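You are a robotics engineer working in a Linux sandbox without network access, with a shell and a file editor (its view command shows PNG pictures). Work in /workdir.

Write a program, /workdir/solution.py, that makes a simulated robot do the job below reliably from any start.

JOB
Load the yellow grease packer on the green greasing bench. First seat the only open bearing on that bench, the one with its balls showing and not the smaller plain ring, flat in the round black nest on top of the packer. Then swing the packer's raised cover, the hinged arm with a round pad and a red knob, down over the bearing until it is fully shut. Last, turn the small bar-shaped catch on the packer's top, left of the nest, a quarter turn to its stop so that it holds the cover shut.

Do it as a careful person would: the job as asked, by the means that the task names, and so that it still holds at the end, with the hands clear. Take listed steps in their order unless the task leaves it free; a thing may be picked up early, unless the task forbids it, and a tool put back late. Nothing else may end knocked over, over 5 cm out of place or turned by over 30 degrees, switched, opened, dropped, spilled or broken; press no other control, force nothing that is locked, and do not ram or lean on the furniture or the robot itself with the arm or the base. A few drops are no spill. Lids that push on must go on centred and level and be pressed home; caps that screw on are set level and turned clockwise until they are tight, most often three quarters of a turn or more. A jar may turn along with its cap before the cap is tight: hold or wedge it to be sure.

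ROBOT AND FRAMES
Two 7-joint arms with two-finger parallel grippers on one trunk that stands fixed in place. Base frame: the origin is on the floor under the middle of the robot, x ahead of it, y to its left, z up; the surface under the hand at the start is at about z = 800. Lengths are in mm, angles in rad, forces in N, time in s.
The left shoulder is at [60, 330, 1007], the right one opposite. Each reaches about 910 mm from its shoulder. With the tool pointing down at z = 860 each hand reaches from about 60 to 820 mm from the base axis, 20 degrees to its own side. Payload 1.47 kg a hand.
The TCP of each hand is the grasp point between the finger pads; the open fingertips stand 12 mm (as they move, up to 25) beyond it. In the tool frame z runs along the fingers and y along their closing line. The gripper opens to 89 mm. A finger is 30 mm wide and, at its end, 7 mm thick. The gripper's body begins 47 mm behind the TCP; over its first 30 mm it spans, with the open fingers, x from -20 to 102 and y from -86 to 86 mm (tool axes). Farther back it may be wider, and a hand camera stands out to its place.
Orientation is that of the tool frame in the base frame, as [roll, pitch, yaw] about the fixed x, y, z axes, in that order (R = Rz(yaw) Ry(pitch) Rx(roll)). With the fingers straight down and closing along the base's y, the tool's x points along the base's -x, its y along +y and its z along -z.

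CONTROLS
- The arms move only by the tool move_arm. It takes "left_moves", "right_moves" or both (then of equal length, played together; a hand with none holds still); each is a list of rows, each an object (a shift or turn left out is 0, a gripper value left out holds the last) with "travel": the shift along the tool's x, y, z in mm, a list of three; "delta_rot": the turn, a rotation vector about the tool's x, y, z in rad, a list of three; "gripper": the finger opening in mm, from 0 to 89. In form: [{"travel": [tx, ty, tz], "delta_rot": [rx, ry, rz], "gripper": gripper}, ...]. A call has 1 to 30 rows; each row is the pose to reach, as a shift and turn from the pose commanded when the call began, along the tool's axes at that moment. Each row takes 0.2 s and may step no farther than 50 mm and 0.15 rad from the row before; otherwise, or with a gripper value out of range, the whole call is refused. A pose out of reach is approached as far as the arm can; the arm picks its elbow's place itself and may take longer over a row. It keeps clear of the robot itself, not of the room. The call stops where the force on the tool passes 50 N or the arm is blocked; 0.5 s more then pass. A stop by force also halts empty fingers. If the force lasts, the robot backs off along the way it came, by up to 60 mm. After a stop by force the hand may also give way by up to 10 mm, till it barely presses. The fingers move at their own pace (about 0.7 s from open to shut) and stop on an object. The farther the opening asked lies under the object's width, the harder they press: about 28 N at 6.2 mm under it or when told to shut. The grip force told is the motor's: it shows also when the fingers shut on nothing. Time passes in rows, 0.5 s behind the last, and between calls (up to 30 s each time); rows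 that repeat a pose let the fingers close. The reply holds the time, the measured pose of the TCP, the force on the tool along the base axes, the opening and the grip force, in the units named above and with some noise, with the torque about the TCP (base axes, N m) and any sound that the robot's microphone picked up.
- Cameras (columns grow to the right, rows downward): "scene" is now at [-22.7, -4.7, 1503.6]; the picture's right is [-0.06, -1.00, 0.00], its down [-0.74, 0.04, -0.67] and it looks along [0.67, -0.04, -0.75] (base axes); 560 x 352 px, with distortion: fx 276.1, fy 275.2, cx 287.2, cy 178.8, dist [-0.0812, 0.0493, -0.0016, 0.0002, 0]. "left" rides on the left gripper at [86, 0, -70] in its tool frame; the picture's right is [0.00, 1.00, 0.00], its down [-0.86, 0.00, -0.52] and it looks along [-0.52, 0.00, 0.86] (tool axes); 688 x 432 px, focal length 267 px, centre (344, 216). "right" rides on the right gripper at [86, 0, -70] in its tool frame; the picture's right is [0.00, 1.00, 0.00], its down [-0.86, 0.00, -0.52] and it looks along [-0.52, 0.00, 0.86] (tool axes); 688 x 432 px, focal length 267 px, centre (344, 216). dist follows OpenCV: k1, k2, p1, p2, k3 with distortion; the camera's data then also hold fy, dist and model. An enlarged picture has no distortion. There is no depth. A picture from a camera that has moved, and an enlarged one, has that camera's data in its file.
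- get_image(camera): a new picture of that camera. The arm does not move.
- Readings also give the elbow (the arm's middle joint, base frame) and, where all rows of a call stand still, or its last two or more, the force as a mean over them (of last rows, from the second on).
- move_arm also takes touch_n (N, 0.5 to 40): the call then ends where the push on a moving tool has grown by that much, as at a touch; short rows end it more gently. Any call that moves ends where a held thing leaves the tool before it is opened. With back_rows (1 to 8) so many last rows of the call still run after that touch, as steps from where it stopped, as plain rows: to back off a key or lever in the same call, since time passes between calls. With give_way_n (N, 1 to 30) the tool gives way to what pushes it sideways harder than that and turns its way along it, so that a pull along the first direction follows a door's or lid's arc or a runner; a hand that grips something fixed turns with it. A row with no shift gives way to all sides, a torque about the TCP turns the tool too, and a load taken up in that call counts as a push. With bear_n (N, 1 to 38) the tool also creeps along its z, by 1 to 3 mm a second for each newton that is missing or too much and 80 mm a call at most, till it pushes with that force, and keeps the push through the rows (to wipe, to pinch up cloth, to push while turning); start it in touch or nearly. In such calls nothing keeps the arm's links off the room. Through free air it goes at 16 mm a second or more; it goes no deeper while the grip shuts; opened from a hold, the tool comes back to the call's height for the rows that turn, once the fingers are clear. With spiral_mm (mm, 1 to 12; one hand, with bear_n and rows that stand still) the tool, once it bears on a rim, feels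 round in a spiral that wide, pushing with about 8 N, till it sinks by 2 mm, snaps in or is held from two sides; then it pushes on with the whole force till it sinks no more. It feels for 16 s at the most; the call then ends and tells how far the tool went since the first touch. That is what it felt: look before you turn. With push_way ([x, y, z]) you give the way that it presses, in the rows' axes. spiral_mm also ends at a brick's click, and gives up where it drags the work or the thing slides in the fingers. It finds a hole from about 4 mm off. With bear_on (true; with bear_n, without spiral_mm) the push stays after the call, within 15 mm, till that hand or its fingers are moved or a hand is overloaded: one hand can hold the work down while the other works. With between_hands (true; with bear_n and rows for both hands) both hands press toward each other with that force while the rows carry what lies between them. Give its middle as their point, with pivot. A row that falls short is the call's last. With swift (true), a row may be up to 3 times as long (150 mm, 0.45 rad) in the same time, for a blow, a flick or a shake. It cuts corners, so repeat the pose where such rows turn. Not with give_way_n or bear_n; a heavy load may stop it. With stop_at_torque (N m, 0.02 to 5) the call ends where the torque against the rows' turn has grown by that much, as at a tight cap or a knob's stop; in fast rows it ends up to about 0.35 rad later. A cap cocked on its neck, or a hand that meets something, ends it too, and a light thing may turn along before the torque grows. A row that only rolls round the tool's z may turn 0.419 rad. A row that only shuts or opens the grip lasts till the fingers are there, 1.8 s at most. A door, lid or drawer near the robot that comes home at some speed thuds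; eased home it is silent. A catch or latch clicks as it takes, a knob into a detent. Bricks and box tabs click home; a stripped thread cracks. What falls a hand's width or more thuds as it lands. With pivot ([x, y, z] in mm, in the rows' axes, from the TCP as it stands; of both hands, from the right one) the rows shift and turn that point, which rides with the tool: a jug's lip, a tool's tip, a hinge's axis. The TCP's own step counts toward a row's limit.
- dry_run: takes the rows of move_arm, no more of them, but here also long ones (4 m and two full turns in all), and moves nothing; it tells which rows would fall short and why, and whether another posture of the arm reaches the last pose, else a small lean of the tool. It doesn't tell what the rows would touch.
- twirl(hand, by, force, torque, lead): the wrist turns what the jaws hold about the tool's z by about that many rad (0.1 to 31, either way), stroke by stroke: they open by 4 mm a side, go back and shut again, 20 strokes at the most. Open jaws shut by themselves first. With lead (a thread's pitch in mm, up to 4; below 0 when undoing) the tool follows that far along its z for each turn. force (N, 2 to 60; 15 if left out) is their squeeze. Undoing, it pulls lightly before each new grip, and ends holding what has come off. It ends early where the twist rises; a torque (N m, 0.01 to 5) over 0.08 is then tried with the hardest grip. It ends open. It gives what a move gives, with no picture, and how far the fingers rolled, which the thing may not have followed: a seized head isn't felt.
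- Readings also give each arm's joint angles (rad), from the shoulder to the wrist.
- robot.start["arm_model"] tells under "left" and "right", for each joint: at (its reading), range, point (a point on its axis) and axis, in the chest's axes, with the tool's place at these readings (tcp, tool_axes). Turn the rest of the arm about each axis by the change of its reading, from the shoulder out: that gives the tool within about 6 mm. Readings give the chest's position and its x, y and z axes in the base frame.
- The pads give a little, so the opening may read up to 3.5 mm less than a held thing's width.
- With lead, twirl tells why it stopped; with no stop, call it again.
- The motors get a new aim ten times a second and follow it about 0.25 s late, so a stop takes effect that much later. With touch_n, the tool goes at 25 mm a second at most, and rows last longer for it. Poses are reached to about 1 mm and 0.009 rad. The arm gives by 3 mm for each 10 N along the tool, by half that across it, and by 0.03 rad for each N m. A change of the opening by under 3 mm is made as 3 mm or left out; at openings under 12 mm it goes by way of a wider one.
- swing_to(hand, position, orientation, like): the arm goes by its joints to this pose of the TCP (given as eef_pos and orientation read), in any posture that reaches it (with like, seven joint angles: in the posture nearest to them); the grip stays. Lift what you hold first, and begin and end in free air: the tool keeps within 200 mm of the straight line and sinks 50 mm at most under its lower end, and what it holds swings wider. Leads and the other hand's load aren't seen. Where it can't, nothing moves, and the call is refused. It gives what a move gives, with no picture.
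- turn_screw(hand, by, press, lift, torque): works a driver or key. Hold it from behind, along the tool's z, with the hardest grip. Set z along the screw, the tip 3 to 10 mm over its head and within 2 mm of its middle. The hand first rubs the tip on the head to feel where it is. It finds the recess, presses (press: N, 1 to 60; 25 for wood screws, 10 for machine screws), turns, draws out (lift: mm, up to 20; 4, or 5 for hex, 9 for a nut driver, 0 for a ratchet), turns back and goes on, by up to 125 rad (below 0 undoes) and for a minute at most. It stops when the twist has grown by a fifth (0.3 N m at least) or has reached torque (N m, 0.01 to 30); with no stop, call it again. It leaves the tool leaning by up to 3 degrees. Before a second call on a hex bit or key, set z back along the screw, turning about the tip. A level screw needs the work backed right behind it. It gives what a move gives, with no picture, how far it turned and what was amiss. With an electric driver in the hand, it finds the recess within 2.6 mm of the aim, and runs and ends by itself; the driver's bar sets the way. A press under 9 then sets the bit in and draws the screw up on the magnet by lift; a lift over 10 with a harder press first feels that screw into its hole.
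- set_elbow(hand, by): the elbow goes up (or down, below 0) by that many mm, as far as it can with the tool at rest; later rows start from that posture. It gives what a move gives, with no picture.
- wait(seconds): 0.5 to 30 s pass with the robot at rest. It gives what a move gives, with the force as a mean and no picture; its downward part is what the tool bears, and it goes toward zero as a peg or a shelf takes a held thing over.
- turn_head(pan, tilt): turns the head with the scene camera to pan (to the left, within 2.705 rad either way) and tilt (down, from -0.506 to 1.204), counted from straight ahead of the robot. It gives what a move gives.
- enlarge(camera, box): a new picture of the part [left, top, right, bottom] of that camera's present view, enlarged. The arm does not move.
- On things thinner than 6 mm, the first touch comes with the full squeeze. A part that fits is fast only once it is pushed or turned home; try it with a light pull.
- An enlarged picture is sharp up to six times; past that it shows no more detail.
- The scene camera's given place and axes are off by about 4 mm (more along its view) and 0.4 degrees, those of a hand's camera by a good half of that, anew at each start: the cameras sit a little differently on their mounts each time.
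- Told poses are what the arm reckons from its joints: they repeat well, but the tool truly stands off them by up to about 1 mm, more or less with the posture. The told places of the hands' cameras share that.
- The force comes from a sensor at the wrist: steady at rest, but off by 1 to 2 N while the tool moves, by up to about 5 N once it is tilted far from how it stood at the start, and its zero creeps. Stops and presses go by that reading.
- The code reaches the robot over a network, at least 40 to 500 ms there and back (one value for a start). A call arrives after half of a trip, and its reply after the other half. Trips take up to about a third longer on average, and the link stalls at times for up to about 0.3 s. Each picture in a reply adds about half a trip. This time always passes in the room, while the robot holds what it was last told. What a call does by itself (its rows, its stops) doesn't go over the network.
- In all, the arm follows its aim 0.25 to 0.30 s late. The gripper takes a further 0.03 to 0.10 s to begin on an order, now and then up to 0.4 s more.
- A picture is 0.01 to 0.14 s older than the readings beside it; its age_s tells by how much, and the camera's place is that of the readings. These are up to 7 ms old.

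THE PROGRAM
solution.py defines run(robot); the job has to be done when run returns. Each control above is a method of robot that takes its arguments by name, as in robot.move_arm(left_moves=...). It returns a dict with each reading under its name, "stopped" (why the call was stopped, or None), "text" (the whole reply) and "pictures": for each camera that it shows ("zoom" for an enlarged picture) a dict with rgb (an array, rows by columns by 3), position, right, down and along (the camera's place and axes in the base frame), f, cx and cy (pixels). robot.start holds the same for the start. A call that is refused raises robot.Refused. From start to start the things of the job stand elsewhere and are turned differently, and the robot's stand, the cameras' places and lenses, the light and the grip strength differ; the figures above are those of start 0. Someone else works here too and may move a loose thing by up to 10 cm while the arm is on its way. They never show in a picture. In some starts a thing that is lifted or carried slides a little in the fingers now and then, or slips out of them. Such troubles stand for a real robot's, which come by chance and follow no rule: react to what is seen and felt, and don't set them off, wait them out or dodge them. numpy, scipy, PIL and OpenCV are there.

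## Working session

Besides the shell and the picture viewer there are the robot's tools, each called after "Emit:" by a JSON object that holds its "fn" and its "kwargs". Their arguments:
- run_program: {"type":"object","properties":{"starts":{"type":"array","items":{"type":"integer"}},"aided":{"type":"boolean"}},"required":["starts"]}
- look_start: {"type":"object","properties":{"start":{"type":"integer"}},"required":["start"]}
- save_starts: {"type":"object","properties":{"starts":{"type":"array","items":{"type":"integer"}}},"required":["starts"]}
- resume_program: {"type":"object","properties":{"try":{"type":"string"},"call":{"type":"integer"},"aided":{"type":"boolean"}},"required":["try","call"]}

Start 0 reads:
t: 0.0
left_eef_pos: [371.8, 121.7, 1188.2]
left_orientation: [-3.138, 0.0, -3.142]
left_contact_force: [0.0, 0.0, 0.0]
left_ft_torque: [0.0, 0.0, 0.0]
left_gripper_width: 88.8
left_grip_force: 0.1
left_joint angles: [0.86, -0.278, -0.213, 1.679, -0.056, 1.731, -2.496]
left_elbow: [47.8, 361.0, 1303.0]
right_eef_pos: [280.4, -155.1, 1288.2]
right_orientation: [3.142, 0.0, 3.141]
right_contact_force: [0.0, 0.0, 0.0]
right_ft_torque: [0.0, 0.0, 0.0]
right_gripper_width: 88.8
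right_grip_force: 0.0
right_joint angles: [0.904, -0.37, -0.14, 1.422, -0.058, 2.086, -2.396]
right_elbow: [30.0, -380.1, 1299.2]
chest position: [-0.2, -0.2, 1007.0]
chest axes: [[1.0, 0.0, 0.0], [0.0, 1.0, 0.0], [0.0, 0.0, 1.0]]
head pan, tilt: [-0.059, 0.841]
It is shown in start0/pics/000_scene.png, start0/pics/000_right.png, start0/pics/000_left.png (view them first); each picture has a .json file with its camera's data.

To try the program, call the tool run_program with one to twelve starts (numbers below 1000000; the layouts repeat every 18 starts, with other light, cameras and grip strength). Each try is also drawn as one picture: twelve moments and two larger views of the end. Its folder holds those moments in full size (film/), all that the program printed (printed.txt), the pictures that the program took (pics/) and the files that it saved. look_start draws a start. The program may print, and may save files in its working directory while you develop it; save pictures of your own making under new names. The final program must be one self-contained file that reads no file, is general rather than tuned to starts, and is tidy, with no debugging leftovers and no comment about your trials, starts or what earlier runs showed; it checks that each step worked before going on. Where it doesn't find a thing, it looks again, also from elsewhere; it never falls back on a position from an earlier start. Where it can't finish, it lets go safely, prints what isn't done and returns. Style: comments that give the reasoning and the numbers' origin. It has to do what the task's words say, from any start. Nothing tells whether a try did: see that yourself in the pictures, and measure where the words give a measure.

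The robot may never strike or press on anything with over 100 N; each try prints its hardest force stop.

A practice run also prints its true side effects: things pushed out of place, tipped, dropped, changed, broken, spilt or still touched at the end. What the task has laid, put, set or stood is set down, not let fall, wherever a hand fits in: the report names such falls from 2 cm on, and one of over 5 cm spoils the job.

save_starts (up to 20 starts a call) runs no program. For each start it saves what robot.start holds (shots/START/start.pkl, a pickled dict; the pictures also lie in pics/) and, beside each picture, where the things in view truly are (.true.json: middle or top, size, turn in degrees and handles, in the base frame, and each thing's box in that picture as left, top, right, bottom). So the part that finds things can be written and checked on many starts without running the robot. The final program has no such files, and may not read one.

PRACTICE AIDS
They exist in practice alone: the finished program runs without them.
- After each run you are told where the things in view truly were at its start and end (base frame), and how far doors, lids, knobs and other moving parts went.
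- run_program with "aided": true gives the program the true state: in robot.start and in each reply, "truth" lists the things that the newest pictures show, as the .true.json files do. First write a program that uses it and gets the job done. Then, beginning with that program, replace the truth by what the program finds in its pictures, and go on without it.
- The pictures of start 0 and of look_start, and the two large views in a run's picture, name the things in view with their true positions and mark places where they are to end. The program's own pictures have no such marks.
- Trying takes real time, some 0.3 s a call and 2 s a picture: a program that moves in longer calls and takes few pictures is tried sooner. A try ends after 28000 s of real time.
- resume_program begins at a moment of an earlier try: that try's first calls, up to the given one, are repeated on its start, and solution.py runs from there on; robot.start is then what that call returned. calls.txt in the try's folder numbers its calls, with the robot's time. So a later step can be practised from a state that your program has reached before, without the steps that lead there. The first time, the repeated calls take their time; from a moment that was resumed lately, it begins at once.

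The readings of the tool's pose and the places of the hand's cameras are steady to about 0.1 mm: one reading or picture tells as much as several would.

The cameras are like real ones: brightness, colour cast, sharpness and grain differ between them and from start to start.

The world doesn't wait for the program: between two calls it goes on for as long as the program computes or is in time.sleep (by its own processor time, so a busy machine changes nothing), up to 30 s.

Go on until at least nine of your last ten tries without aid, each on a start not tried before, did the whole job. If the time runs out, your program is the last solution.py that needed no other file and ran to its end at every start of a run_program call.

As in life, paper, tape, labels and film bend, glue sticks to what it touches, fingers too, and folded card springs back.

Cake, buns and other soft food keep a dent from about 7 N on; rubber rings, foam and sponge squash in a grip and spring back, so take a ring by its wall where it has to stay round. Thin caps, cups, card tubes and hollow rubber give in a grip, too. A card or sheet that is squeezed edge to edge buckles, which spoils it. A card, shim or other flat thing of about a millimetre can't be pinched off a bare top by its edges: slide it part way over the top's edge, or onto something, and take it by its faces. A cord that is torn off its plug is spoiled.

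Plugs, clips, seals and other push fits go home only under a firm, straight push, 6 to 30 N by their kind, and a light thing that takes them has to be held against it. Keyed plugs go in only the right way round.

```bash
cd /workdir; ls -laR . | head -50; cat start0/pics/*.json; nproc; python3 -c "import numpy, scipy, cv2, PIL, sys; print(sys.version, numpy.__version__, scipy.__version__, cv2.__version__, PIL.__version__)"
```

```text
.:
total 16
drwxr-xr-x  4 agent agent 4096 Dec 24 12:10 .
drwxr-xr-x 22 root  root  4096 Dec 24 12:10 ..
drwxr-xr-x  2 agent agent 4096 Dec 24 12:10 pics
drwxr-xr-x  3 agent agent 4096 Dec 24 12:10 start0

./pics:
total 8
drwxr-xr-x 2 agent agent 4096 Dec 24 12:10 .
drwxr-xr-x 4 agent agent 4096 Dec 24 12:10 ..

./start0:
total 12
drwxr-xr-x 3 agent agent 4096 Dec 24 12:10 .
drwxr-xr-x 4 agent agent 4096 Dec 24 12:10 ..
drwxr-xr-x 2 agent agent 4096 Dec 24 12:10 pics

./start0/pics:
total 1192
drwxr-xr-x 2 agent agent   4096 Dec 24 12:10 .
drwxr-xr-x 3 agent agent   4096 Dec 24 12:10 ..
-rw-r--r-- 1 agent agent    195 Jan  1  1970 000_left.json
-rw-r--r-- 1 agent agent 446867 Jan  1  1970 000_left.png
-rw-r--r-- 1 agent agent    193 Jan  1  1970 000_right.json
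-rw-r--r-- 1 agent agent 443081 Jan  1  1970 000_right.png
-rw-r--r-- 1 agent agent    272 Jan  1  1970 000_scene.json
-rw-r--r-- 1 agent agent 299392 Jan  1  1970 000_scene.png
{"position": [285.1, 122.0, 1258.7], "right": [-0.0002, 1.0, -0.0052], "down": [0.8559, 0.0028, 0.5172], "along": [0.5172, -0.0043, -0.8559], "f": 266.6, "cx": 344.0, "cy": 216.0, "age_s": 0.038}{"position": [194.3, -155.8, 1359.8], "right": [-0.0015, 1.0, -0.0009], "down": [0.8558, 0.0018, 0.5173], "along": [0.5173, -0.0, -0.8558], "f": 266.6, "cx": 344.0, "cy": 216.0, "age_s": 0.038}{"position": [-22.7, -4.7, 1503.6], "right": [-0.059, -0.9983, 0.0], "down": [-0.7442, 0.044, -0.6665], "along": [0.6653, -0.0393, -0.7455], "f": 276.1, "cx": 287.2, "cy": 178.8, "fy": 275.2, "dist": [-0.0812, 0.0493, -0.0016, 0.0002, 0], "model": "radial", "age_s": 0.03}2
3.13.15 (main, Aug  5 2026, 12:25:43) [GCC 15.3.0] 2.3.5 1.16.1 4.12.0 12.3.0
```

View /workdir/start0/pics/000_scene.png

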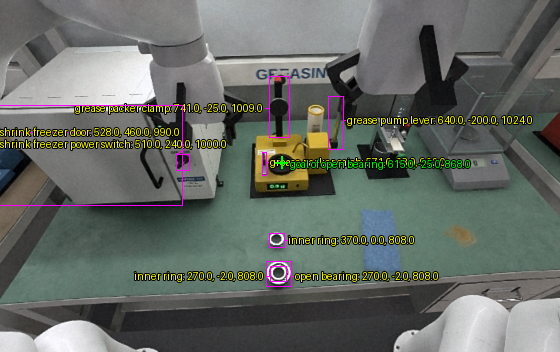

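View /workdir/start0/pics/000_left.png

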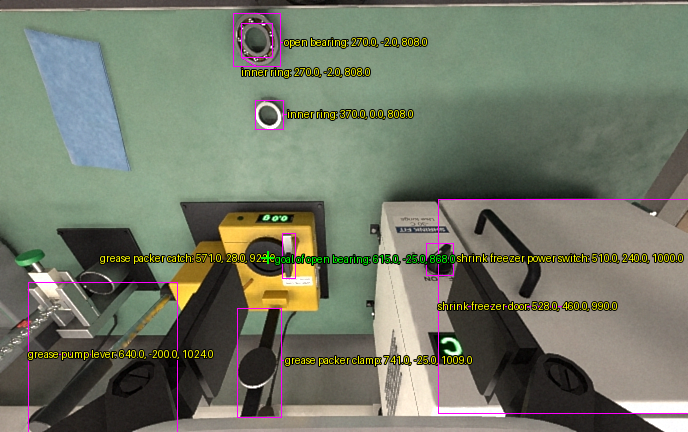

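View /workdir/start0/pics/000_right.png

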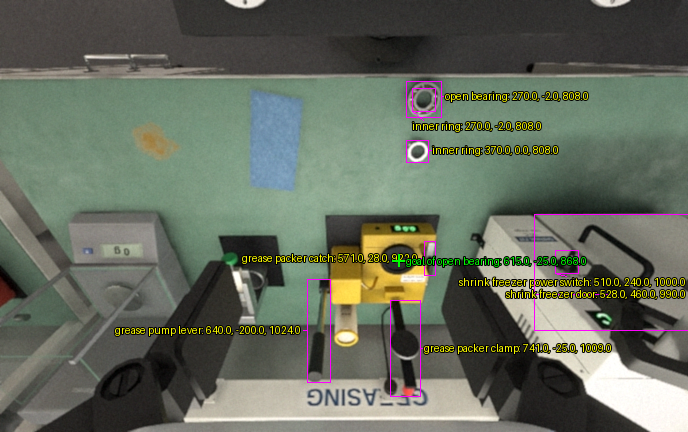

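Emit:
{"fn": "save_starts", "kwargs": {"starts": [0,1,2,3,4,5,6,7,8,9,10,11,12,13,14,15,16,17]}}

```text
shots/0: start.pkl, pics/000_scene.true.json, pics/000_right.true.json, pics/000_left.true.json
shots/1: start.pkl, pics/000_scene.true.json, pics/000_right.true.json, pics/000_left.true.json
shots/2: start.pkl, pics/000_scene.true.json, pics/000_right.true.json, pics/000_left.true.json
shots/3: start.pkl, pics/000_scene.true.json, pics/000_right.true.json, pics/000_left.true.json
shots/4: start.pkl, pics/000_scene.true.json, pics/000_right.true.json, pics/000_left.true.json
shots/5: start.pkl, pics/000_scene.true.json, pics/000_right.true.json, pics/000_left.true.json
shots/6: start.pkl, pics/000_scene.true.json, pics/000_right.true.json, pics/000_left.true.json
shots/7: start.pkl, pics/000_scene.true.json, pics/000_right.true.json, pics/000_left.true.json
shots/8: start.pkl, pics/000_scene.true.json, pics/000_right.true.json, pics/000_left.true.json
shots/9: start.pkl, pics/000_scene.true.json, pics/000_right.true.json, pics/000_left.true.json
shots/10: start.pkl, pics/000_scene.true.json, pics/000_right.true.json, pics/000_left.true.json
shots/11: start.pkl, pics/000_scene.true.json, pics/000_right.true.json, pics/000_left.true.json
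shots/12: start.pkl, pics/000_scene.true.json, pics/000_right.true.json, pics/000_left.true.json
shots/13: start.pkl, pics/000_scene.true.json, pics/000_right.true.json, pics/000_left.true.json
shots/14: start.pkl, pics/000_scene.true.json, pics/000_right.true.json, pics/000_left.true.json
shots/15: start.pkl, pics/000_scene.true.json, pics/000_right.true.json, pics/000_left.true.json
shots/16: start.pkl, pics/000_scene.true.json, pics/000_right.true.json, pics/000_left.true.json
shots/17: start.pkl, pics/000_scene.true.json, pics/000_right.true.json, pics/000_left.true.json
```

```bash
cd /workdir; ls shots/0/pics; cat shots/0/pics/000_scene.true.json; echo; python3 -c "
import pickle
s=pickle.load(open('shots/0/start.pkl','rb'))
for k,v in s.items():
    if k=='pictures':
        for c,p in v.items(): print(c,{a:(b if a!='rgb' else b.shape) for a,b in p.items()})
    else: print(k,':',v)
"
```

```text
000_left.json
000_left.png
000_left.true.json
000_right.json
000_right.png
000_right.true.json
000_scene.json
000_scene.png
000_scene.true.json
{"time_s": 0.0, "things": [{"name": "open bearing", "centre": [270.0, -2.0, 808.0], "size": [62.0, 59.0, 16.0], "yaw": 67.0, "tilt": 0, "foot_top_z": [800.0, 816.0], "box": [266, 261, 291, 286]}, {"name": "grease packer nest", "top": [615.0, -25.0, 868.0], "size": [63.0, 63.0], "yaw": -90.0}, {"name": "grease packer clamp", "centre": [741.0, -25.0, 1009.0], "handles": [[772.0, -25.0, 1078.0]], "moves": "turns", "axis": [0.0, 1.0, 0.0], "pivot": [728.0, -25.0, 898.0], "now": 95.0, "shut_open": [0.0, 95.0], "box": [269, 76, 289, 137]}, {"name": "grease packer catch", "centre": [571.0, 28.0, 922.0], "handles": [[580.0, 28.0, 931.0]], "moves": "turns", "axis": [0.0, 0.0, -1.0], "pivot": [580.0, 28.0, 910.0], "now": 90.0, "shut_open":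 [0.0, 90.0], "box": [262, 152, 266, 175]}, {"name": "shrink freezer power switch", "centre": [510.0, 240.0, 1000.0], "handles": [[503.0, 240.0, 1000.0]], "moves": "turns", "axis": [1.0, 0.0, 0.0], "pivot": [522.0, 240.0, 1000.0], "now": 90.0, "shut_open": [0.0, 90.0], "box": [176, 154, 189, 170]}, {"name": "inner ring", "centre": [370.0, 0.0, 808.0], "size": [42.0, 42.0, 16.0], "yaw": 78.0, "tilt": 0, "foot_top_z": [800.0, 816.0], "box": [269, 233, 284, 247]}, {"name": "inner ring", "centre": [270.0, -2.0, 808.0], "moves": "turns", "axis": [0.0, 0.0, 1.0], "pivot": [270.0, -2.0, 800.0], "now": -0.0, "shut_open": [0.0, 360.0], "box": [270, 266, 286, 281]}, {"name": "shrink freezer door", "centre": [528.0, 460.0, 990.0], "handles": [[478.0, 320.0, 990.0]], "moves": "turns", "axis": [0.0, 0.0, -1.0], "pivot": [518.0, 630.0, 800.0], "now": 0.0, "shut_open": [0.0, 115.0], "box": [-3, 105, 182, 205]}, {"name": "grease pump lever", "centre": [640.0, -200.0, 1024.0], "handles": [[627.0, -200.0, 1097.0]], "moves": "turns", "axis": [0.0, -1.0, 0.0], "pivot": [660.0, -200.0, 910.0], "now": -0.0, "shut_open": [0.0, 50.0], "box": [328, 96, 343, 149]}]}
stopped : None
text : t: 0.0
left_eef_pos: [371.8, 121.7, 1188.2]
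left_orientation: [-3.138, 0.0, -3.142]
left_contact_force: [0.0, 0.0, 0.0]
left_ft_torque: [0.0, 0.0, 0.0]
left_gripper_width: 88.8
left_grip_force: 0.1
left_joint angles: [0.86, -0.278, -0.213, 1.679, -0.056, 1.731, -2.496]
left_elbow: [47.8, 361.0, 1303.0]
right_eef_pos: [280.4, -155.1, 1288.2]
right_orientation: [3.142, 0.0, 3.141]
right_contact_force: [0.0, 0.0, 0.0]
right_ft_torque: [0.0, 0.0, 0.0]
right_gripper_width: 88.8
right_grip_force: 0.0
right_joint angles: [0.904, -0.37, -0.14, 1.422, -0.058, 2.086, -2.396]
right_elbow: [30.0, -380.1, 1299.2]
chest position: [-0.2, -0.2, 1007.0]
chest axes: [[1.0, 0.0, 0.0], [0.0, 1.0, 0.0], [0.0, 0.0, 1.0]]
head pan, tilt: [-0.059, 0.841]
t : 0.0
left_eef_pos : [371.8, 121.7, 1188.2]
left_orientation : [-3.138, 0.0, -3.142]
left_contact_force : [0.0, 0.0, 0.0]
left_ft_torque : [0.0, 0.0, 0.0]
left_gripper_width : 88.8
left_grip_force : 0.1
left_joint angles : [0.86, -0.278, -0.213, 1.679, -0.056, 1.731, -2.496]
left_elbow : [47.8, 361.0, 1303.0]
right_eef_pos : [280.4, -155.1, 1288.2]
right_orientation : [3.142, 0.0, 3.141]
right_contact_force : [0.0, 0.0, 0.0]
right_ft_torque : [0.0, 0.0, 0.0]
right_gripper_width : 88.8
right_grip_force : 0.0
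right_joint angles : [0.904, -0.37, -0.14, 1.422, -0.058, 2.086, -2.396]
right_elbow : [30.0, -380.1, 1299.2]
chest position : [-0.2, -0.2, 1007.0]
chest axes : [[1.0, 0.0, 0.0], [0.0, 1.0, 0.0], [0.0, 0.0, 1.0]]
head pan, tilt : [-0.059, 0.841]
scene {'position': array([ -22.7,   -4.7, 1503.6]), 'right': array([-0.059 , -0.9983,  0.    ]), 'down': array([-0.7442,  0.044 , -0.6665]), 'along': array([ 0.6653, -0.0393, -0.7455]), 'f': 276.1, 'cx': 287.2, 'cy': 178.8, 'fy': 275.2, 'dist': array([-0.0812,  0.0493, -0.0016,  0.0002,  0.    ]), 'model': 'radial', 'age_s': 0.03, 'rgb': (352, 560, 3)}
right {'position': array([ 194.3, -155.8, 1359.8]), 'right': array([-1.5e-03,  1.0e+00, -9.0e-04]), 'down': array([0.8558, 0.0018, 0.5173]), 'along': array([ 0.5173, -0.    , -0.8558]), 'f': 266.6, 'cx': 344.0, 'cy': 216.0, 'age_s': 0.038, 'rgb': (432, 688, 3)}
left {'position': array([ 285.1,  122. , 1258.7]), 'right': array([-2.0e-04,  1.0e+00, -5.2e-03]), 'down': array([0.8559, 0.0028, 0.5172]), 'along': array([ 0.5172, -0.0043, -0.8559]), 'f': 266.6, 'cx': 344.0, 'cy': 216.0, 'age_s': 0.038, 'rgb': (432, 688, 3)}
arm_model : {'left': {'at': [0.86045, -0.27733, -0.21328, 1.67883, -0.05568, 1.73102, -2.49617], 'range': [[-3.05433, 3.05433], [-2.02458, 2.05949], [-3.05433, 3.05433], [-0.05236, 3.15905], [-3.05433, 3.05433], [-1.65806, 3.10669], [-3.05433, 3.05433]], 'point': [[60.0, 330.0, 0.0], [60.0, 330.0, 0.0], [7.7, 390.8, 281.8], [48.3, 360.7, 295.9], [310.9, 168.5, 427.8], [310.9, 168.5, 427.8], [371.7, 122.4, 331.0]], 'axis': [[0.0, 0.0, -1.0], [0.7581, 0.6521, 0.0], [0.1786, -0.2076, -0.9618], [0.6082, 0.7916, -0.058], [-0.7882, 0.5937, -0.1624], [0.6021, 0.7985, -0.0031], [-0.0005, 0.0042, 1.0]], 'slides': [False, False, False, False, False, False, False], 'tcp': [371.7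, 121.7, 181.2], 'tool_axes': [[-1.0, 0.0006, -0.0005], [0.0006, 1.0, -0.0042], [0.0005, -0.0042, -1.0]]}, 'right': {'at': [0.90443, -0.37036, -0.13998, 1.42209, -0.05777, 2.08532, -2.39669], 'range': [[-3.05433, 3.05433], [-2.02458, 2.05949], [-3.05433, 3.05433], [-0.05236, 3.15905], [-3.05433, 3.05433], [-1.65806, 3.10669], [-3.05433, 3.05433]], 'point': [[60.0, -330.0, 0.0], [60.0, -330.0, 0.0], [-5.5, -413.3, 273.1], [30.2, -379.8, 292.0], [224.3, -206.8, 528.0], [224.3, -206.8, 528.0], [280.2, -155.2, 431.0]], 'axis': [[0.0, 0.0, 1.0], [-0.7861, 0.6181, 0.0], [-0.2237, -0.2845, 0.9322], [-0.698, 0.7143, 0.0505], [0.6397, 0.5902, 0.4924], [-0.6782, 0.7349, 0.0002], [0.0001, 0.0004, -1.0]], 'slides': [False, False, False, False, False, False, False], 'tcp': [280.2, -155.1, 281.2], 'tool_axes': [[-1.0, -0.0004, -0.0001], [-0.0004, 1.0, 0.0004], [0.0001, 0.0004, -1.0]]}}
```

```bash
cd /workdir; python3 -c "
import pickle, numpy as np
from PIL import Image
for nm,cam in (('s','scene'),):
  for part in (0,1):
    ims=[pickle.load(open(f'shots/{i}/start.pkl','rb'))['pictures'][cam]['rgb'] for i in range(9*part,9*part+9)]
    M=np.vstack([np.hstack(ims[3*r:3*r+3]) for r in range(3)])
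    Image.fromarray(M).save(f'pics/mont_{nm}{part}.png')
"
```

```text
(no output)
```

View /workdir/pics/mont_s0.png

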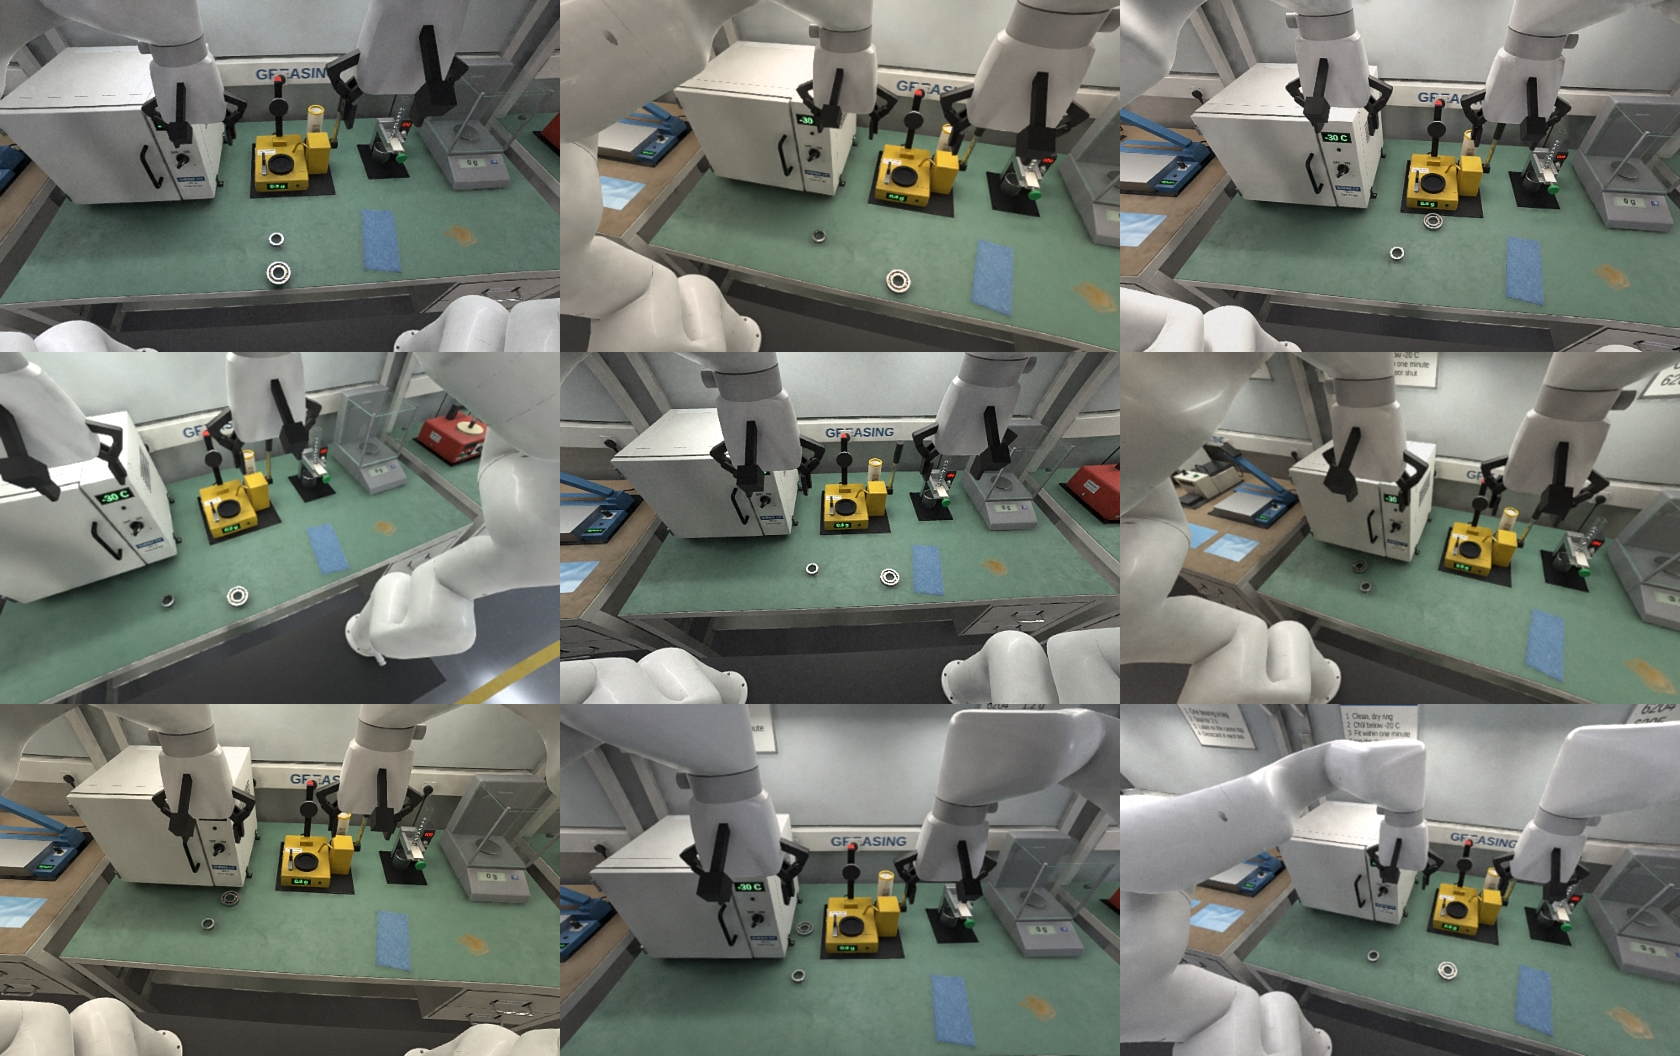

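View /workdir/pics/mont_s1.png

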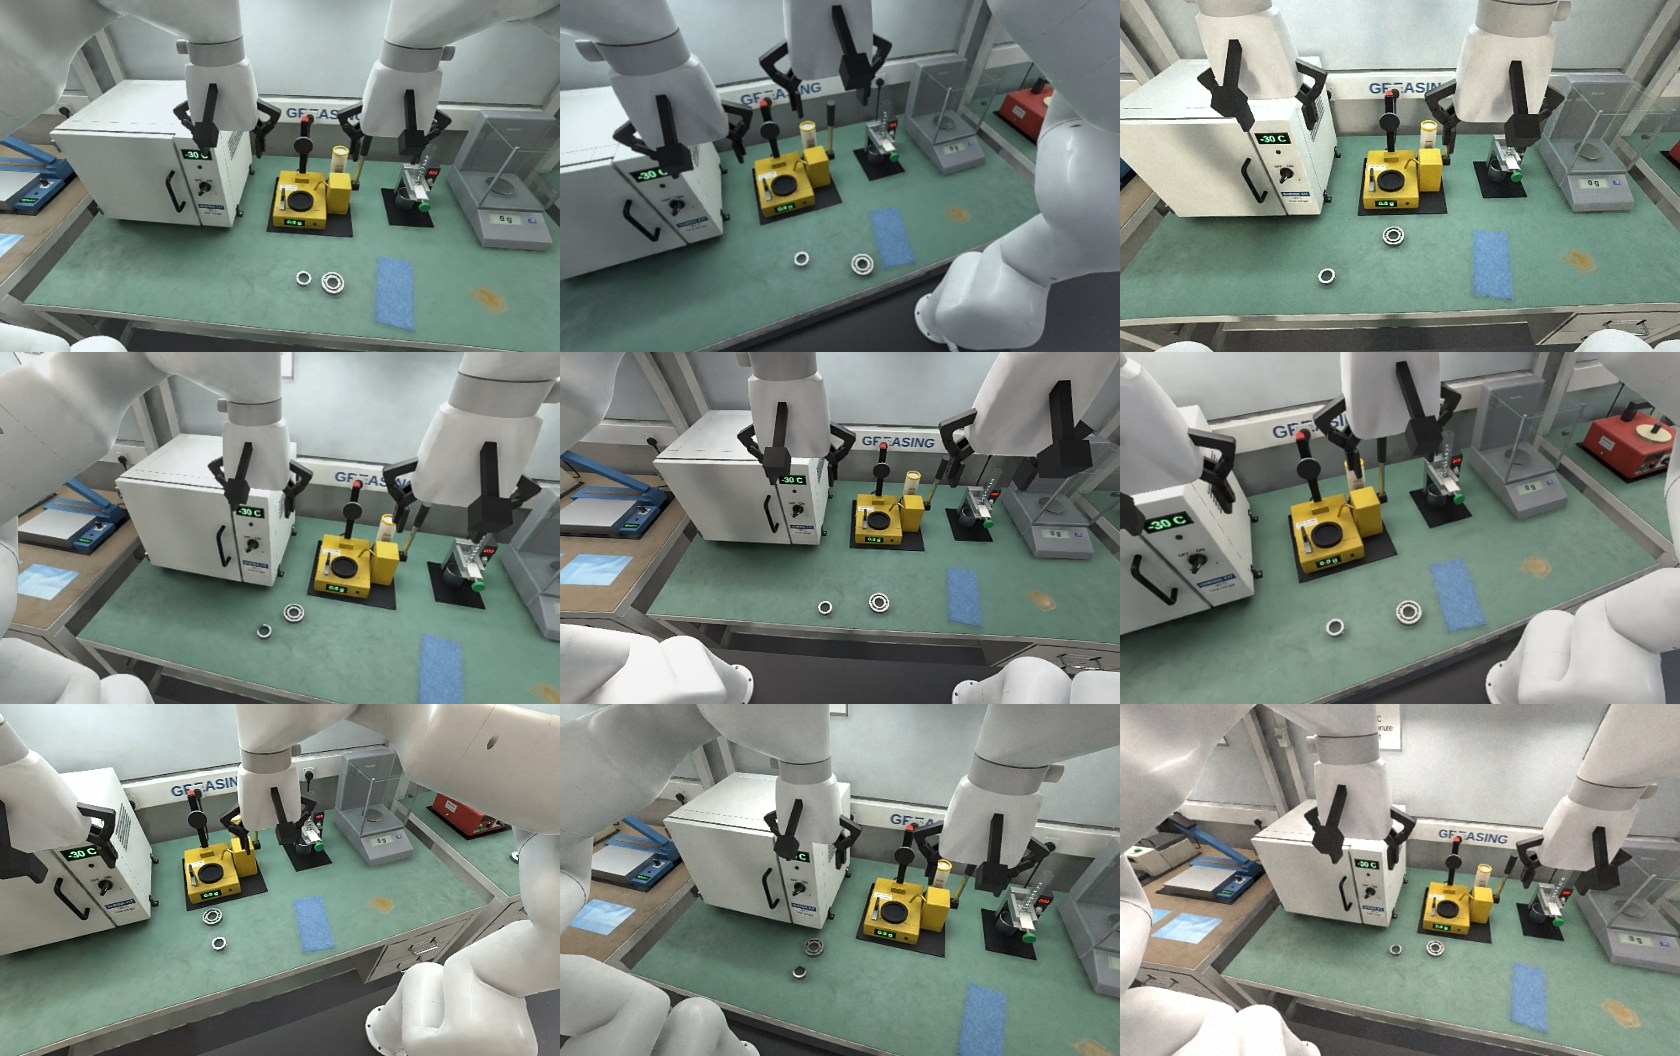

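```bash
cd /workdir; python3 -c "
import pickle, json, numpy as np
for i in range(18):
    s=pickle.load(open(f'shots/{i}/start.pkl','rb'))
    T={}
    for c in ('scene','left','right'):
        for t in json.load(open(f'shots/{i}/pics/000_{c}.true.json'))['things']:
            T.setdefault(t['name']+('*' if 'moves' in t else ''),t)
    g=lambda n,k:T.get(n,{}).get(k)
    print(i,'B',g('open bearing','centre'),g('open bearing','size'),'R',g('inner ring','centre'),g('inner ring','size'),'N',g('grease packer nest','top'),g('grease packer nest','size'),g('grease packer nest','yaw'))
    print('   cl',g('grease packer clamp*','pivot'),g('grease packer clamp*','handles'),g('grease packer clamp*','now'),'ca',g('grease packer catch*','pivot'),g('grease packer catch*','centre'),g('grease packer catch*','now'),'L',s['left_eef_pos'],'R',s['right_eef_pos'], [k for k in T if not any(w in k for w in ('bearing','ring','packer','freezer','pump'))])
"
```

```text
0 B [270.0, -2.0, 808.0] [62.0, 59.0, 16.0] R [370.0, 0.0, 808.0] [42.0, 42.0, 16.0] N [615.0, -25.0, 868.0] [63.0, 63.0] -90.0
   cl [728.0, -25.0, 898.0] [[772.0, -25.0, 1078.0]] 95.0 ca [580.0, 28.0, 910.0] [571.0, 28.0, 922.0] 90.0 L [371.8, 121.7, 1188.2] R [280.4, -155.1, 1288.2] []
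1 B [282.0, -45.0, 808.0] [62.0, 59.0, 16.0] R [370.0, 197.0, 808.0] [42.0, 42.0, 16.0] N [615.0, -25.0, 868.0] [63.0, 63.0] -90.0
   cl [728.0, -25.0, 898.0] [[772.0, -25.0, 1078.0]] 95.0 ca [580.0, 28.0, 910.0] [571.0, 28.0, 922.0] 90.0 L [375.1, 112.6, 1212.8] R [299.5, -114.3, 1264.8] []
2 B [496.0, -32.0, 808.0] [62.0, 59.0, 16.0] R None None N [615.0, -25.0, 868.0] [63.0, 63.0] -90.0
   cl [728.0, -25.0, 898.0] [[772.0, -25.0, 1078.0]] 95.0 ca [580.0, 28.0, 910.0] [571.0, 28.0, 922.0] 90.0 L [362.3, 149.2, 1257.5] R [368.9, -130.2, 1240.2] []
3 B [301.0, -9.0, 808.0] [62.0, 59.0, 16.0] R None None N [615.0, -75.0, 868.0] [63.0, 63.0] -90.0
   cl [728.0, -75.0, 898.0] [[772.0, -75.0, 1078.0]] 95.0 ca [580.0, -22.0, 910.0] [571.0, -22.0, 922.0] 90.0 L [361.7, 149.6, 1260.8] R [290.3, -136.0, 1273.3] []
4 B [375.0, -160.0, 808.0] [62.0, 59.0, 16.0] R None None N [665.0, -25.0, 868.0] [63.0, 63.0] -90.0
   cl [778.0, -25.0, 898.0] [[822.0, -25.0, 1078.0]] 95.0 ca [630.0, 28.0, 910.0] [621.0, 28.0, 922.0] 90.0 L [302.8, 104.3, 1256.2] R [332.0, -207.7, 1258.7] []
5 B [451.0, 377.0, 808.0] [62.0, 59.0, 16.0] R None None N [615.0, -25.0, 868.0] [63.0, 63.0] -90.0
   cl [728.0, -25.0, 898.0] [[772.0, -25.0, 1078.0]] 95.0 ca [580.0, 28.0, 910.0] [571.0, 28.0, 922.0] 90.0 L [268.1, 174.9, 1293.6] R [312.8, -69.2, 1288.0] []
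6 B [528.0, 228.0, 808.0] [62.0, 59.0, 16.0] R [420.0, 277.0, 808.0] [42.0, 42.0, 16.0] N [665.0, -25.0, 868.0] [63.0, 63.0] -90.0
   cl [778.0, -25.0, 898.0] [[822.0, -25.0, 1078.0]] 95.0 ca [630.0, 28.0, 910.0] [621.0, 28.0, 922.0] 90.0 L [356.9, 160.9, 1217.6] R [376.6, -106.0, 1223.9] []
7 B [660.0, 143.0, 808.0] [62.0, 59.0, 16.0] R None None N [615.0, -25.0, 868.0] [63.0, 63.0] -90.0
   cl [728.0, -25.0, 898.0] [[772.0, -25.0, 1078.0]] 95.0 ca [580.0, 28.0, 910.0] [571.0, 28.0, 922.0] 90.0 L [292.3, 131.3, 1272.8] R [353.1, -168.4, 1218.9] ['steel ball', 'grease rag']
8 B [378.0, -21.0, 808.0] [62.0, 59.0, 16.0] R [370.0, 242.0, 808.0] [42.0, 42.0, 16.0] N [615.0, -25.0, 868.0] [63.0, 63.0] -90.0
   cl [728.0, -25.0, 898.0] [[772.0, -25.0, 1078.0]] 95.0 ca [580.0, 28.0, 910.0] [571.0, 28.0, 922.0] 90.0 L [371.0, 124.7, 1187.9] R [365.7, -140.1, 1209.7] ['grease rag']
9 B [363.0, -79.0, 808.0] [62.0, 59.0, 16.0] R None None N [615.0, 25.0, 868.0] [63.0, 63.0] -90.0
   cl [728.0, 25.0, 898.0] [[772.0, 25.0, 1078.0]] 95.0 ca [580.0, 78.0, 910.0] [571.0, 78.0, 922.0] 90.0 L [365.9, 138.7, 1248.5] R [372.4, -119.3, 1247.2] ['steel ball']
10 B [247.0, -178.0, 808.0] [62.0, 59.0, 16.0] R [320.0, -20.0, 808.0] [42.0, 42.0, 16.0] N [565.0, -25.0, 868.0] [63.0, 63.0] -90.0
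   cl [678.0, -25.0, 898.0] [[722.0, -25.0, 1078.0]] 95.0 ca [530.0, 28.0, 910.0] [521.0, 28.0, 922.0] 90.0 L [311.6, 74.6, 1241.3] R [295.8, -121.6, 1311.1] []
11 B [446.0, 18.0, 808.0] [62.0, 59.0, 16.0] R None None N [615.0, 25.0, 868.0] [63.0, 63.0] -90.0
   cl [728.0, 25.0, 898.0] [[772.0, 25.0, 1078.0]] 95.0 ca [580.0, 78.0, 910.0] [571.0, 78.0, 922.0] 90.0 L [350.0, 175.0, 1270.7] R [295.7, -122.6, 1265.7] []
12 B [448.0, 105.0, 808.0] [62.0, 59.0, 16.0] R [370.0, 174.0, 808.0] [42.0, 42.0, 16.0] N [615.0, -25.0, 868.0] [63.0, 63.0] -90.0
   cl [728.0, -25.0, 898.0] [[772.0, -25.0, 1078.0]] 95.0 ca [580.0, 28.0, 910.0] [571.0, 28.0, 922.0] 90.0 L [361.1, 150.8, 1250.2] R [299.1, -112.9, 1297.5] []
13 B [313.0, -74.0, 808.0] [62.0, 59.0, 16.0] R None None N [615.0, -75.0, 868.0] [63.0, 63.0] -90.0
   cl [728.0, -75.0, 898.0] [[772.0, -75.0, 1078.0]] 95.0 ca [580.0, -22.0, 910.0] [571.0, -22.0, 922.0] 90.0 L [305.2, 97.0, 1278.4] R [267.4, -176.1, 1314.7] []
14 B [296.0, -162.0, 808.0] [62.0, 59.0, 16.0] R None None N [565.0, -25.0, 868.0] [63.0, 63.0] -90.0
   cl [678.0, -25.0, 898.0] [[722.0, -25.0, 1078.0]] 95.0 ca [530.0, 28.0, 910.0] [521.0, 28.0, 922.0] 90.0 L [296.3, 121.2, 1262.4] R [291.4, -133.5, 1272.2] []
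15 B [525.0, 50.0, 808.0] [62.0, 59.0, 16.0] R [420.0, 45.0, 808.0] [42.0, 42.0, 16.0] N [665.0, 25.0, 868.0] [63.0, 63.0] -90.0
   cl [778.0, 25.0, 898.0] [[822.0, 25.0, 1078.0]] 95.0 ca [630.0, 78.0, 910.0] [621.0, 78.0, 922.0] 90.0 L [343.4, 188.2, 1246.3] R [372.7, -120.4, 1188.4] ['grease rag', 'steel ball']
16 B [409.0, 244.0, 808.0] [62.0, 59.0, 16.0] R [320.0, 254.0, 808.0] [42.0, 42.0, 16.0] N [565.0, 25.0, 868.0] [63.0, 63.0] -90.0
   cl [678.0, 25.0, 898.0] [[722.0, 25.0, 1078.0]] 95.0 ca [530.0, 78.0, 910.0] [521.0, 78.0, 922.0] 90.0 L [347.3, 182.2, 1220.3] R [312.2, -71.3, 1251.3] []
17 B [468.0, 4.0, 808.0] [62.0, 59.0, 16.0] R None None N [615.0, -25.0, 868.0] [63.0, 63.0] -90.0
   cl [728.0, -25.0, 898.0] [[772.0, -25.0, 1078.0]] 95.0 ca [580.0, 28.0, 910.0] [571.0, 28.0, 922.0] 90.0 L [285.7, 144.9, 1302.3] R [342.4, -189.9, 1251.9] ['steel ball']
```

```bash
cd /workdir; mkdir -p dev; cat > dev/base.py <<'EOF'
import numpy as np, cv2, pickle
from scipy.spatial.transform import Rotation as Rot

def Rz(a): return Rot.from_euler('z',a).as_matrix()
def Ry(a): return Rot.from_euler('y',a).as_matrix()
DOWN=np.array([[-1.,0,0],[0,1,0],[0,0,-1]])
def tool(yaw=0,pitch=0):
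    # pitch>0: fingers lean to point ahead
    return Rz(yaw)@Ry(-pitch)@DOWN
class Arm:
    def __init__(s,robot,side):
        s.r=robot; s.side=side; s.last=robot.start
        s.sync(robot.start)
    def sync(s,rep):
        s.p=np.array(rep[s.side+'_eef_pos'],float); s.R=Rot.from_euler('xyz',rep[s.side+'_orientation']).as_matrix()
    def go(s,p,R=None,grip=None,step=40,hold=1,**kw):
        p=np.array(p,float); R=s.R if R is None else R
        d=s.R.T@(p-s.p); rv=Rot.from_matrix(s.R.T@R).as_rotvec()
        n=int(max(1,np.ceil(np.linalg.norm(d)/step),np.ceil(np.linalg.norm(rv)/0.13)))
        rows=[dict(travel=list(map(float,d*k/n)),delta_rot=list(map(float,rv*k/n))) for k in list(range(1,n+1))+[n]*hold]
        if grip is not None:
            for r in rows: r['gripper']=grip
        rep=s.r.move_arm(**{s.side+'_moves':rows},**kw)
        s.sync(rep); s.last=rep
        print(s.side,'go',np.round(p,1),'->',rep[s.side+'_eef_pos'],rep[s.side+'_orientation'],'F',rep[s.side+'_contact_force'],'w',rep[s.side+'_gripper_width'],rep['stopped'], 't',rep['t'])
        return rep
EOF
cat dev/base.py > solution.py; cat >> solution.py <<'EOF'
def run(robot):
    L=Arm(robot,'left'); R=Arm(robot,'right')
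    rep=R.go([330,-330,1250],tool())
    print(rep['text']); print(rep.keys(), rep['pictures'].keys())
    L.go([560,-25,1100],tool())
    robot.get_image(camera='left')
    L.go([560,-25,1000],tool())
    robot.get_image(camera='left')
    r=robot.enlarge(camera='left',box=[244,150,444,330])
    print(r['text'])
    L.go([450,-25,960],tool(0,0.5))
    robot.get_image(camera='left')
    robot.enlarge(camera='left',box=[244,100,444,280])
    L.go([450,-25,1100],tool(0,0))
    robot.get_image(camera='left')
    robot.enlarge(camera='scene',box=[230,60,370,210])
    L.go([330,-2,900],tool(0,0))
    robot.get_image(camera='left')
    L.go([330,-2,1100],tool(0,0))
    L.go([330,250,1200],tool(0,0))
    robot.enlarge(camera='scene',box=[230,60,370,210])
    robot.enlarge(camera='scene',box=[240,125,330,200])
EOF
```

```text
(no output)
```

Emit:
{"fn": "run_program", "kwargs": {"starts": [0], "aided": true}}

```text
start 0: the program ran to its end; ended at 18 s after 18 calls; force stops 0; side effects: none; picture: runs/002_start0/film.png
truly, at the start (base frame, mm): open bearing middle [270.0, -2.0, 808.0], turned 67.0 degrees; grease packer nest top [615.0, -25.0, 868.0], turned -90.0 degrees; grease packer clamp middle [741.0, -25.0, 1009.0], turned to 95.0 degrees (shut 0.0, open 95.0); grease packer catch middle [571.0, 28.0, 922.0], turned to 90.0 degrees (shut 0.0, open 90.0); shrink freezer power switch middle [510.0, 240.0, 1000.0], turned to 90.0 degrees (shut 0.0, open 90.0); inner ring middle [370.0, 0.0, 808.0], turned 78.0 degrees; inner ring middle [270.0, -2.0, 808.0], turned to -0.0 degrees (shut 0.0, open 360.0); shrink freezer door middle [528.0, 460.0, 990.0], turned to 0.0 degrees (shut 0.0, open 115.0); grease pump lever middle [640.0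, -200.0, 1024.0], turned to -0.0 degrees (shut 0.0, open 50.0)
truly, at the end (base frame, mm): open bearing middle [270.0, -2.0, 808.0], turned 67.0 degrees; grease packer nest top [615.0, -25.0, 868.0], turned -90.0 degrees; grease packer clamp middle [741.0, -25.0, 1009.0], turned to 95.0 degrees (shut 0.0, open 95.0); grease packer catch middle [571.0, 28.0, 922.0], turned to 90.0 degrees (shut 0.0, open 90.0); shrink freezer power switch middle [510.0, 240.0, 1000.0], turned to 90.0 degrees (shut 0.0, open 90.0); shrink freezer door middle [528.0, 460.0, 990.0], turned to 0.0 degrees (shut 0.0, open 115.0); grease pump lever middle [640.0, -200.0, 1024.0], turned to -0.0 degrees (shut 0.0, open 50.0); steel ball middle [670.0, -400.0, 1028.0], turned 90.0 degrees; steel ball middle [670.0, -400.0, 1014.0], turned 90.0 degrees; steel ball middle [670.0, -400.0, 1000.0], turned 90.0 degrees; steel ball middle [670.0, -400.0, 986.0], turned 90.0 degrees; steel ball middle [670.0, -400.0, 972.0], turned 90.0 degrees
truly, parts that move: grease packer clamp turns from 0 (shut) to 95 (open) degrees: 95 at the start, 95 to 95 on the way, 95 at the end; grease packer catch turns from 0 (shut) to 90 (open) degrees: 90 at the start, 90 to 90 on the way, 90 at the end; shrink freezer power switch turns from 0 (shut) to 90 (open) degrees: 90 at the start, 90 to 90 on the way, 90 at the end; inner ring turns from 0 (shut) to 360 (open) degrees: -0 at the start, -0 to -0 on the way, -0 at the end; shrink freezer door turns from 0 (shut) to 115 (open) degrees: 0 at the start, 0 to 0 on the way, 0 at the end; grease pump lever turns from 0 (shut) to 50 (open) degrees: -0 at the start, -0 to -0 on the way, -0 at the end; ball dispenser plunger slides from 0 (shut) to 23 (open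) mm: -0 at the start, -0 to -0 on the way, -0 at the end
right go [ 330. -330. 1250.] -> [329.8, -330.3, 1250.0] [3.14, 0.0, 3.141] F [0.0, 0.2, 0.1] w 88.8 None t 1.9
t: 1.9
left_eef_pos: [371.8, 121.7, 1188.3]
left_orientation: [-3.138, 0.0, -3.142]
left_contact_force: [0.1, 0.0, 0.1]
left_ft_torque: [0.0, 0.02, 0.0]
left_gripper_width: 88.8
left_grip_force: 0.0
left_joint angles: [0.86, -0.278, -0.213, 1.679, -0.056, 1.731, -2.496]
left_elbow: [47.8, 361.0, 1303.0]
right_eef_pos: [329.8, -330.3, 1250.0]
right_orientation: [3.14, 0.0, 3.141]
right_contact_force: [0.0, 0.2, 0.1]
right_ft_torque: [-0.03, 0.0, -0.01]
right_gripper_width: 88.8
right_grip_force: 0.0
right_joint angles: [0.84, -0.583, -0.429, 1.637, -0.257, 2.03, -2.782]
right_elbow: [-5.0, -435.1, 1278.0]
right joints allow a turn about the tool's z of: [6.283, -1.396]
chest position: [-0.2, -0.2, 1007.0]
chest axes: [[1.0, 0.0, 0.0], [0.0, 1.0, 0.0], [0.0, 0.0, 1.0]]
head pan, tilt: [-0.059, 0.841]
dict_keys(['stopped', 'text', 't', 'left_eef_pos', 'left_orientation', 'left_contact_force', 'left_ft_torque', 'left_gripper_width', 'left_grip_force', 'left_joint angles', 'left_elbow', 'right_eef_pos', 'right_orientation', 'right_contact_force', 'right_ft_torque', 'right_gripper_width', 'right_grip_force', 'right_joint angles', 'right_elbow', "right joints allow a turn about the tool's z of", 'chest position', 'chest axes', 'head pan, tilt', 'truth', 'pictures']) dict_keys([])
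left go [ 560.  -25. 1100.] -> [560.1, -25.1, 1100.7] [-3.136, 0.0, 3.14] F [0.1, 0.0, 0.1] w 88.8 None t 4.4
left go [ 560.  -25. 1000.] -> [559.5, -24.6, 999.4] [3.136, 0.0, -3.141] F [0.1, 0.0, 0.1] w 88.8 None t 6.1
2.40 times; it has an f, cx and cy of its own
left go [450. -25. 960.] -> [450.4, -24.6, 960.6] [-3.138, 0.501, -3.137] F [-0.1, -0.2, -0.2] w 88.8 None t 8.2
left go [ 450.  -25. 1100.] -> [450.4, -25.0, 1100.2] [-3.141, 0.002, -3.14] F [-0.1, 0.1, 0.0] w 88.8 None t 10.3
left go [330.  -2. 900.] -> [328.8, -1.4, 899.8] [3.136, 0.0, 3.134] F [-0.1, -0.2, 0.2] w 88.8 None t 12.8
left go [ 330.   -2. 1100.] -> [330.7, -1.9, 1100.9] [-3.136, -0.002, -3.139] F [0.3, 0.2, -0.1] w 88.8 None t 15.1
left go [ 330.  250. 1200.] -> [330.2, 250.7, 1199.9] [3.14, 0.0, -3.14] F [0.0, 0.0, -0.3] w 88.8 None t 17.4
```

```bash
cd /workdir; ls runs/002_start0 runs/002_start0/pics runs/002_start0/film; cat runs/002_start0/calls.txt
```

```text
runs/002_start0:
calls.txt
film
film.png
pics
printed.txt
solution.py

runs/002_start0/film:
00_0s.png
01_0s.png
02_6s.png
03_6s.png
04_6s.png
05_6s.png
06_13s.png
07_13s.png
08_13s.png
09_13s.png
10_18s.png
11_18s.png

runs/002_start0/pics:
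000_left.json
000_left.png
000_right.json
000_right.png
000_scene.json
000_scene.png
003_left.json
003_left.png
006_left.json
006_left.png
007_zoom.json
007_zoom.png
009_left.json
009_left.png
010_zoom.json
010_zoom.png
012_left.json
012_left.png
013_zoom.json
013_zoom.png
016_left.json
016_left.png
019_zoom.json
019_zoom.png
020_zoom.json
020_zoom.png
1 1.9 s move_arm
2 4.4 s move_arm
3 4.6 s get_image
4 6.1 s move_arm
5 6.2 s get_image
6 6.4 s enlarge
7 8.2 s move_arm
8 8.4 s get_image
9 8.6 s enlarge
10 10.3 s move_arm
11 10.4 s get_image
12 10.6 s enlarge
13 12.8 s move_arm
14 12.9 s get_image
15 15.1 s move_arm
16 17.4 s move_arm
17 17.5 s enlarge
18 17.7 s enlarge
```

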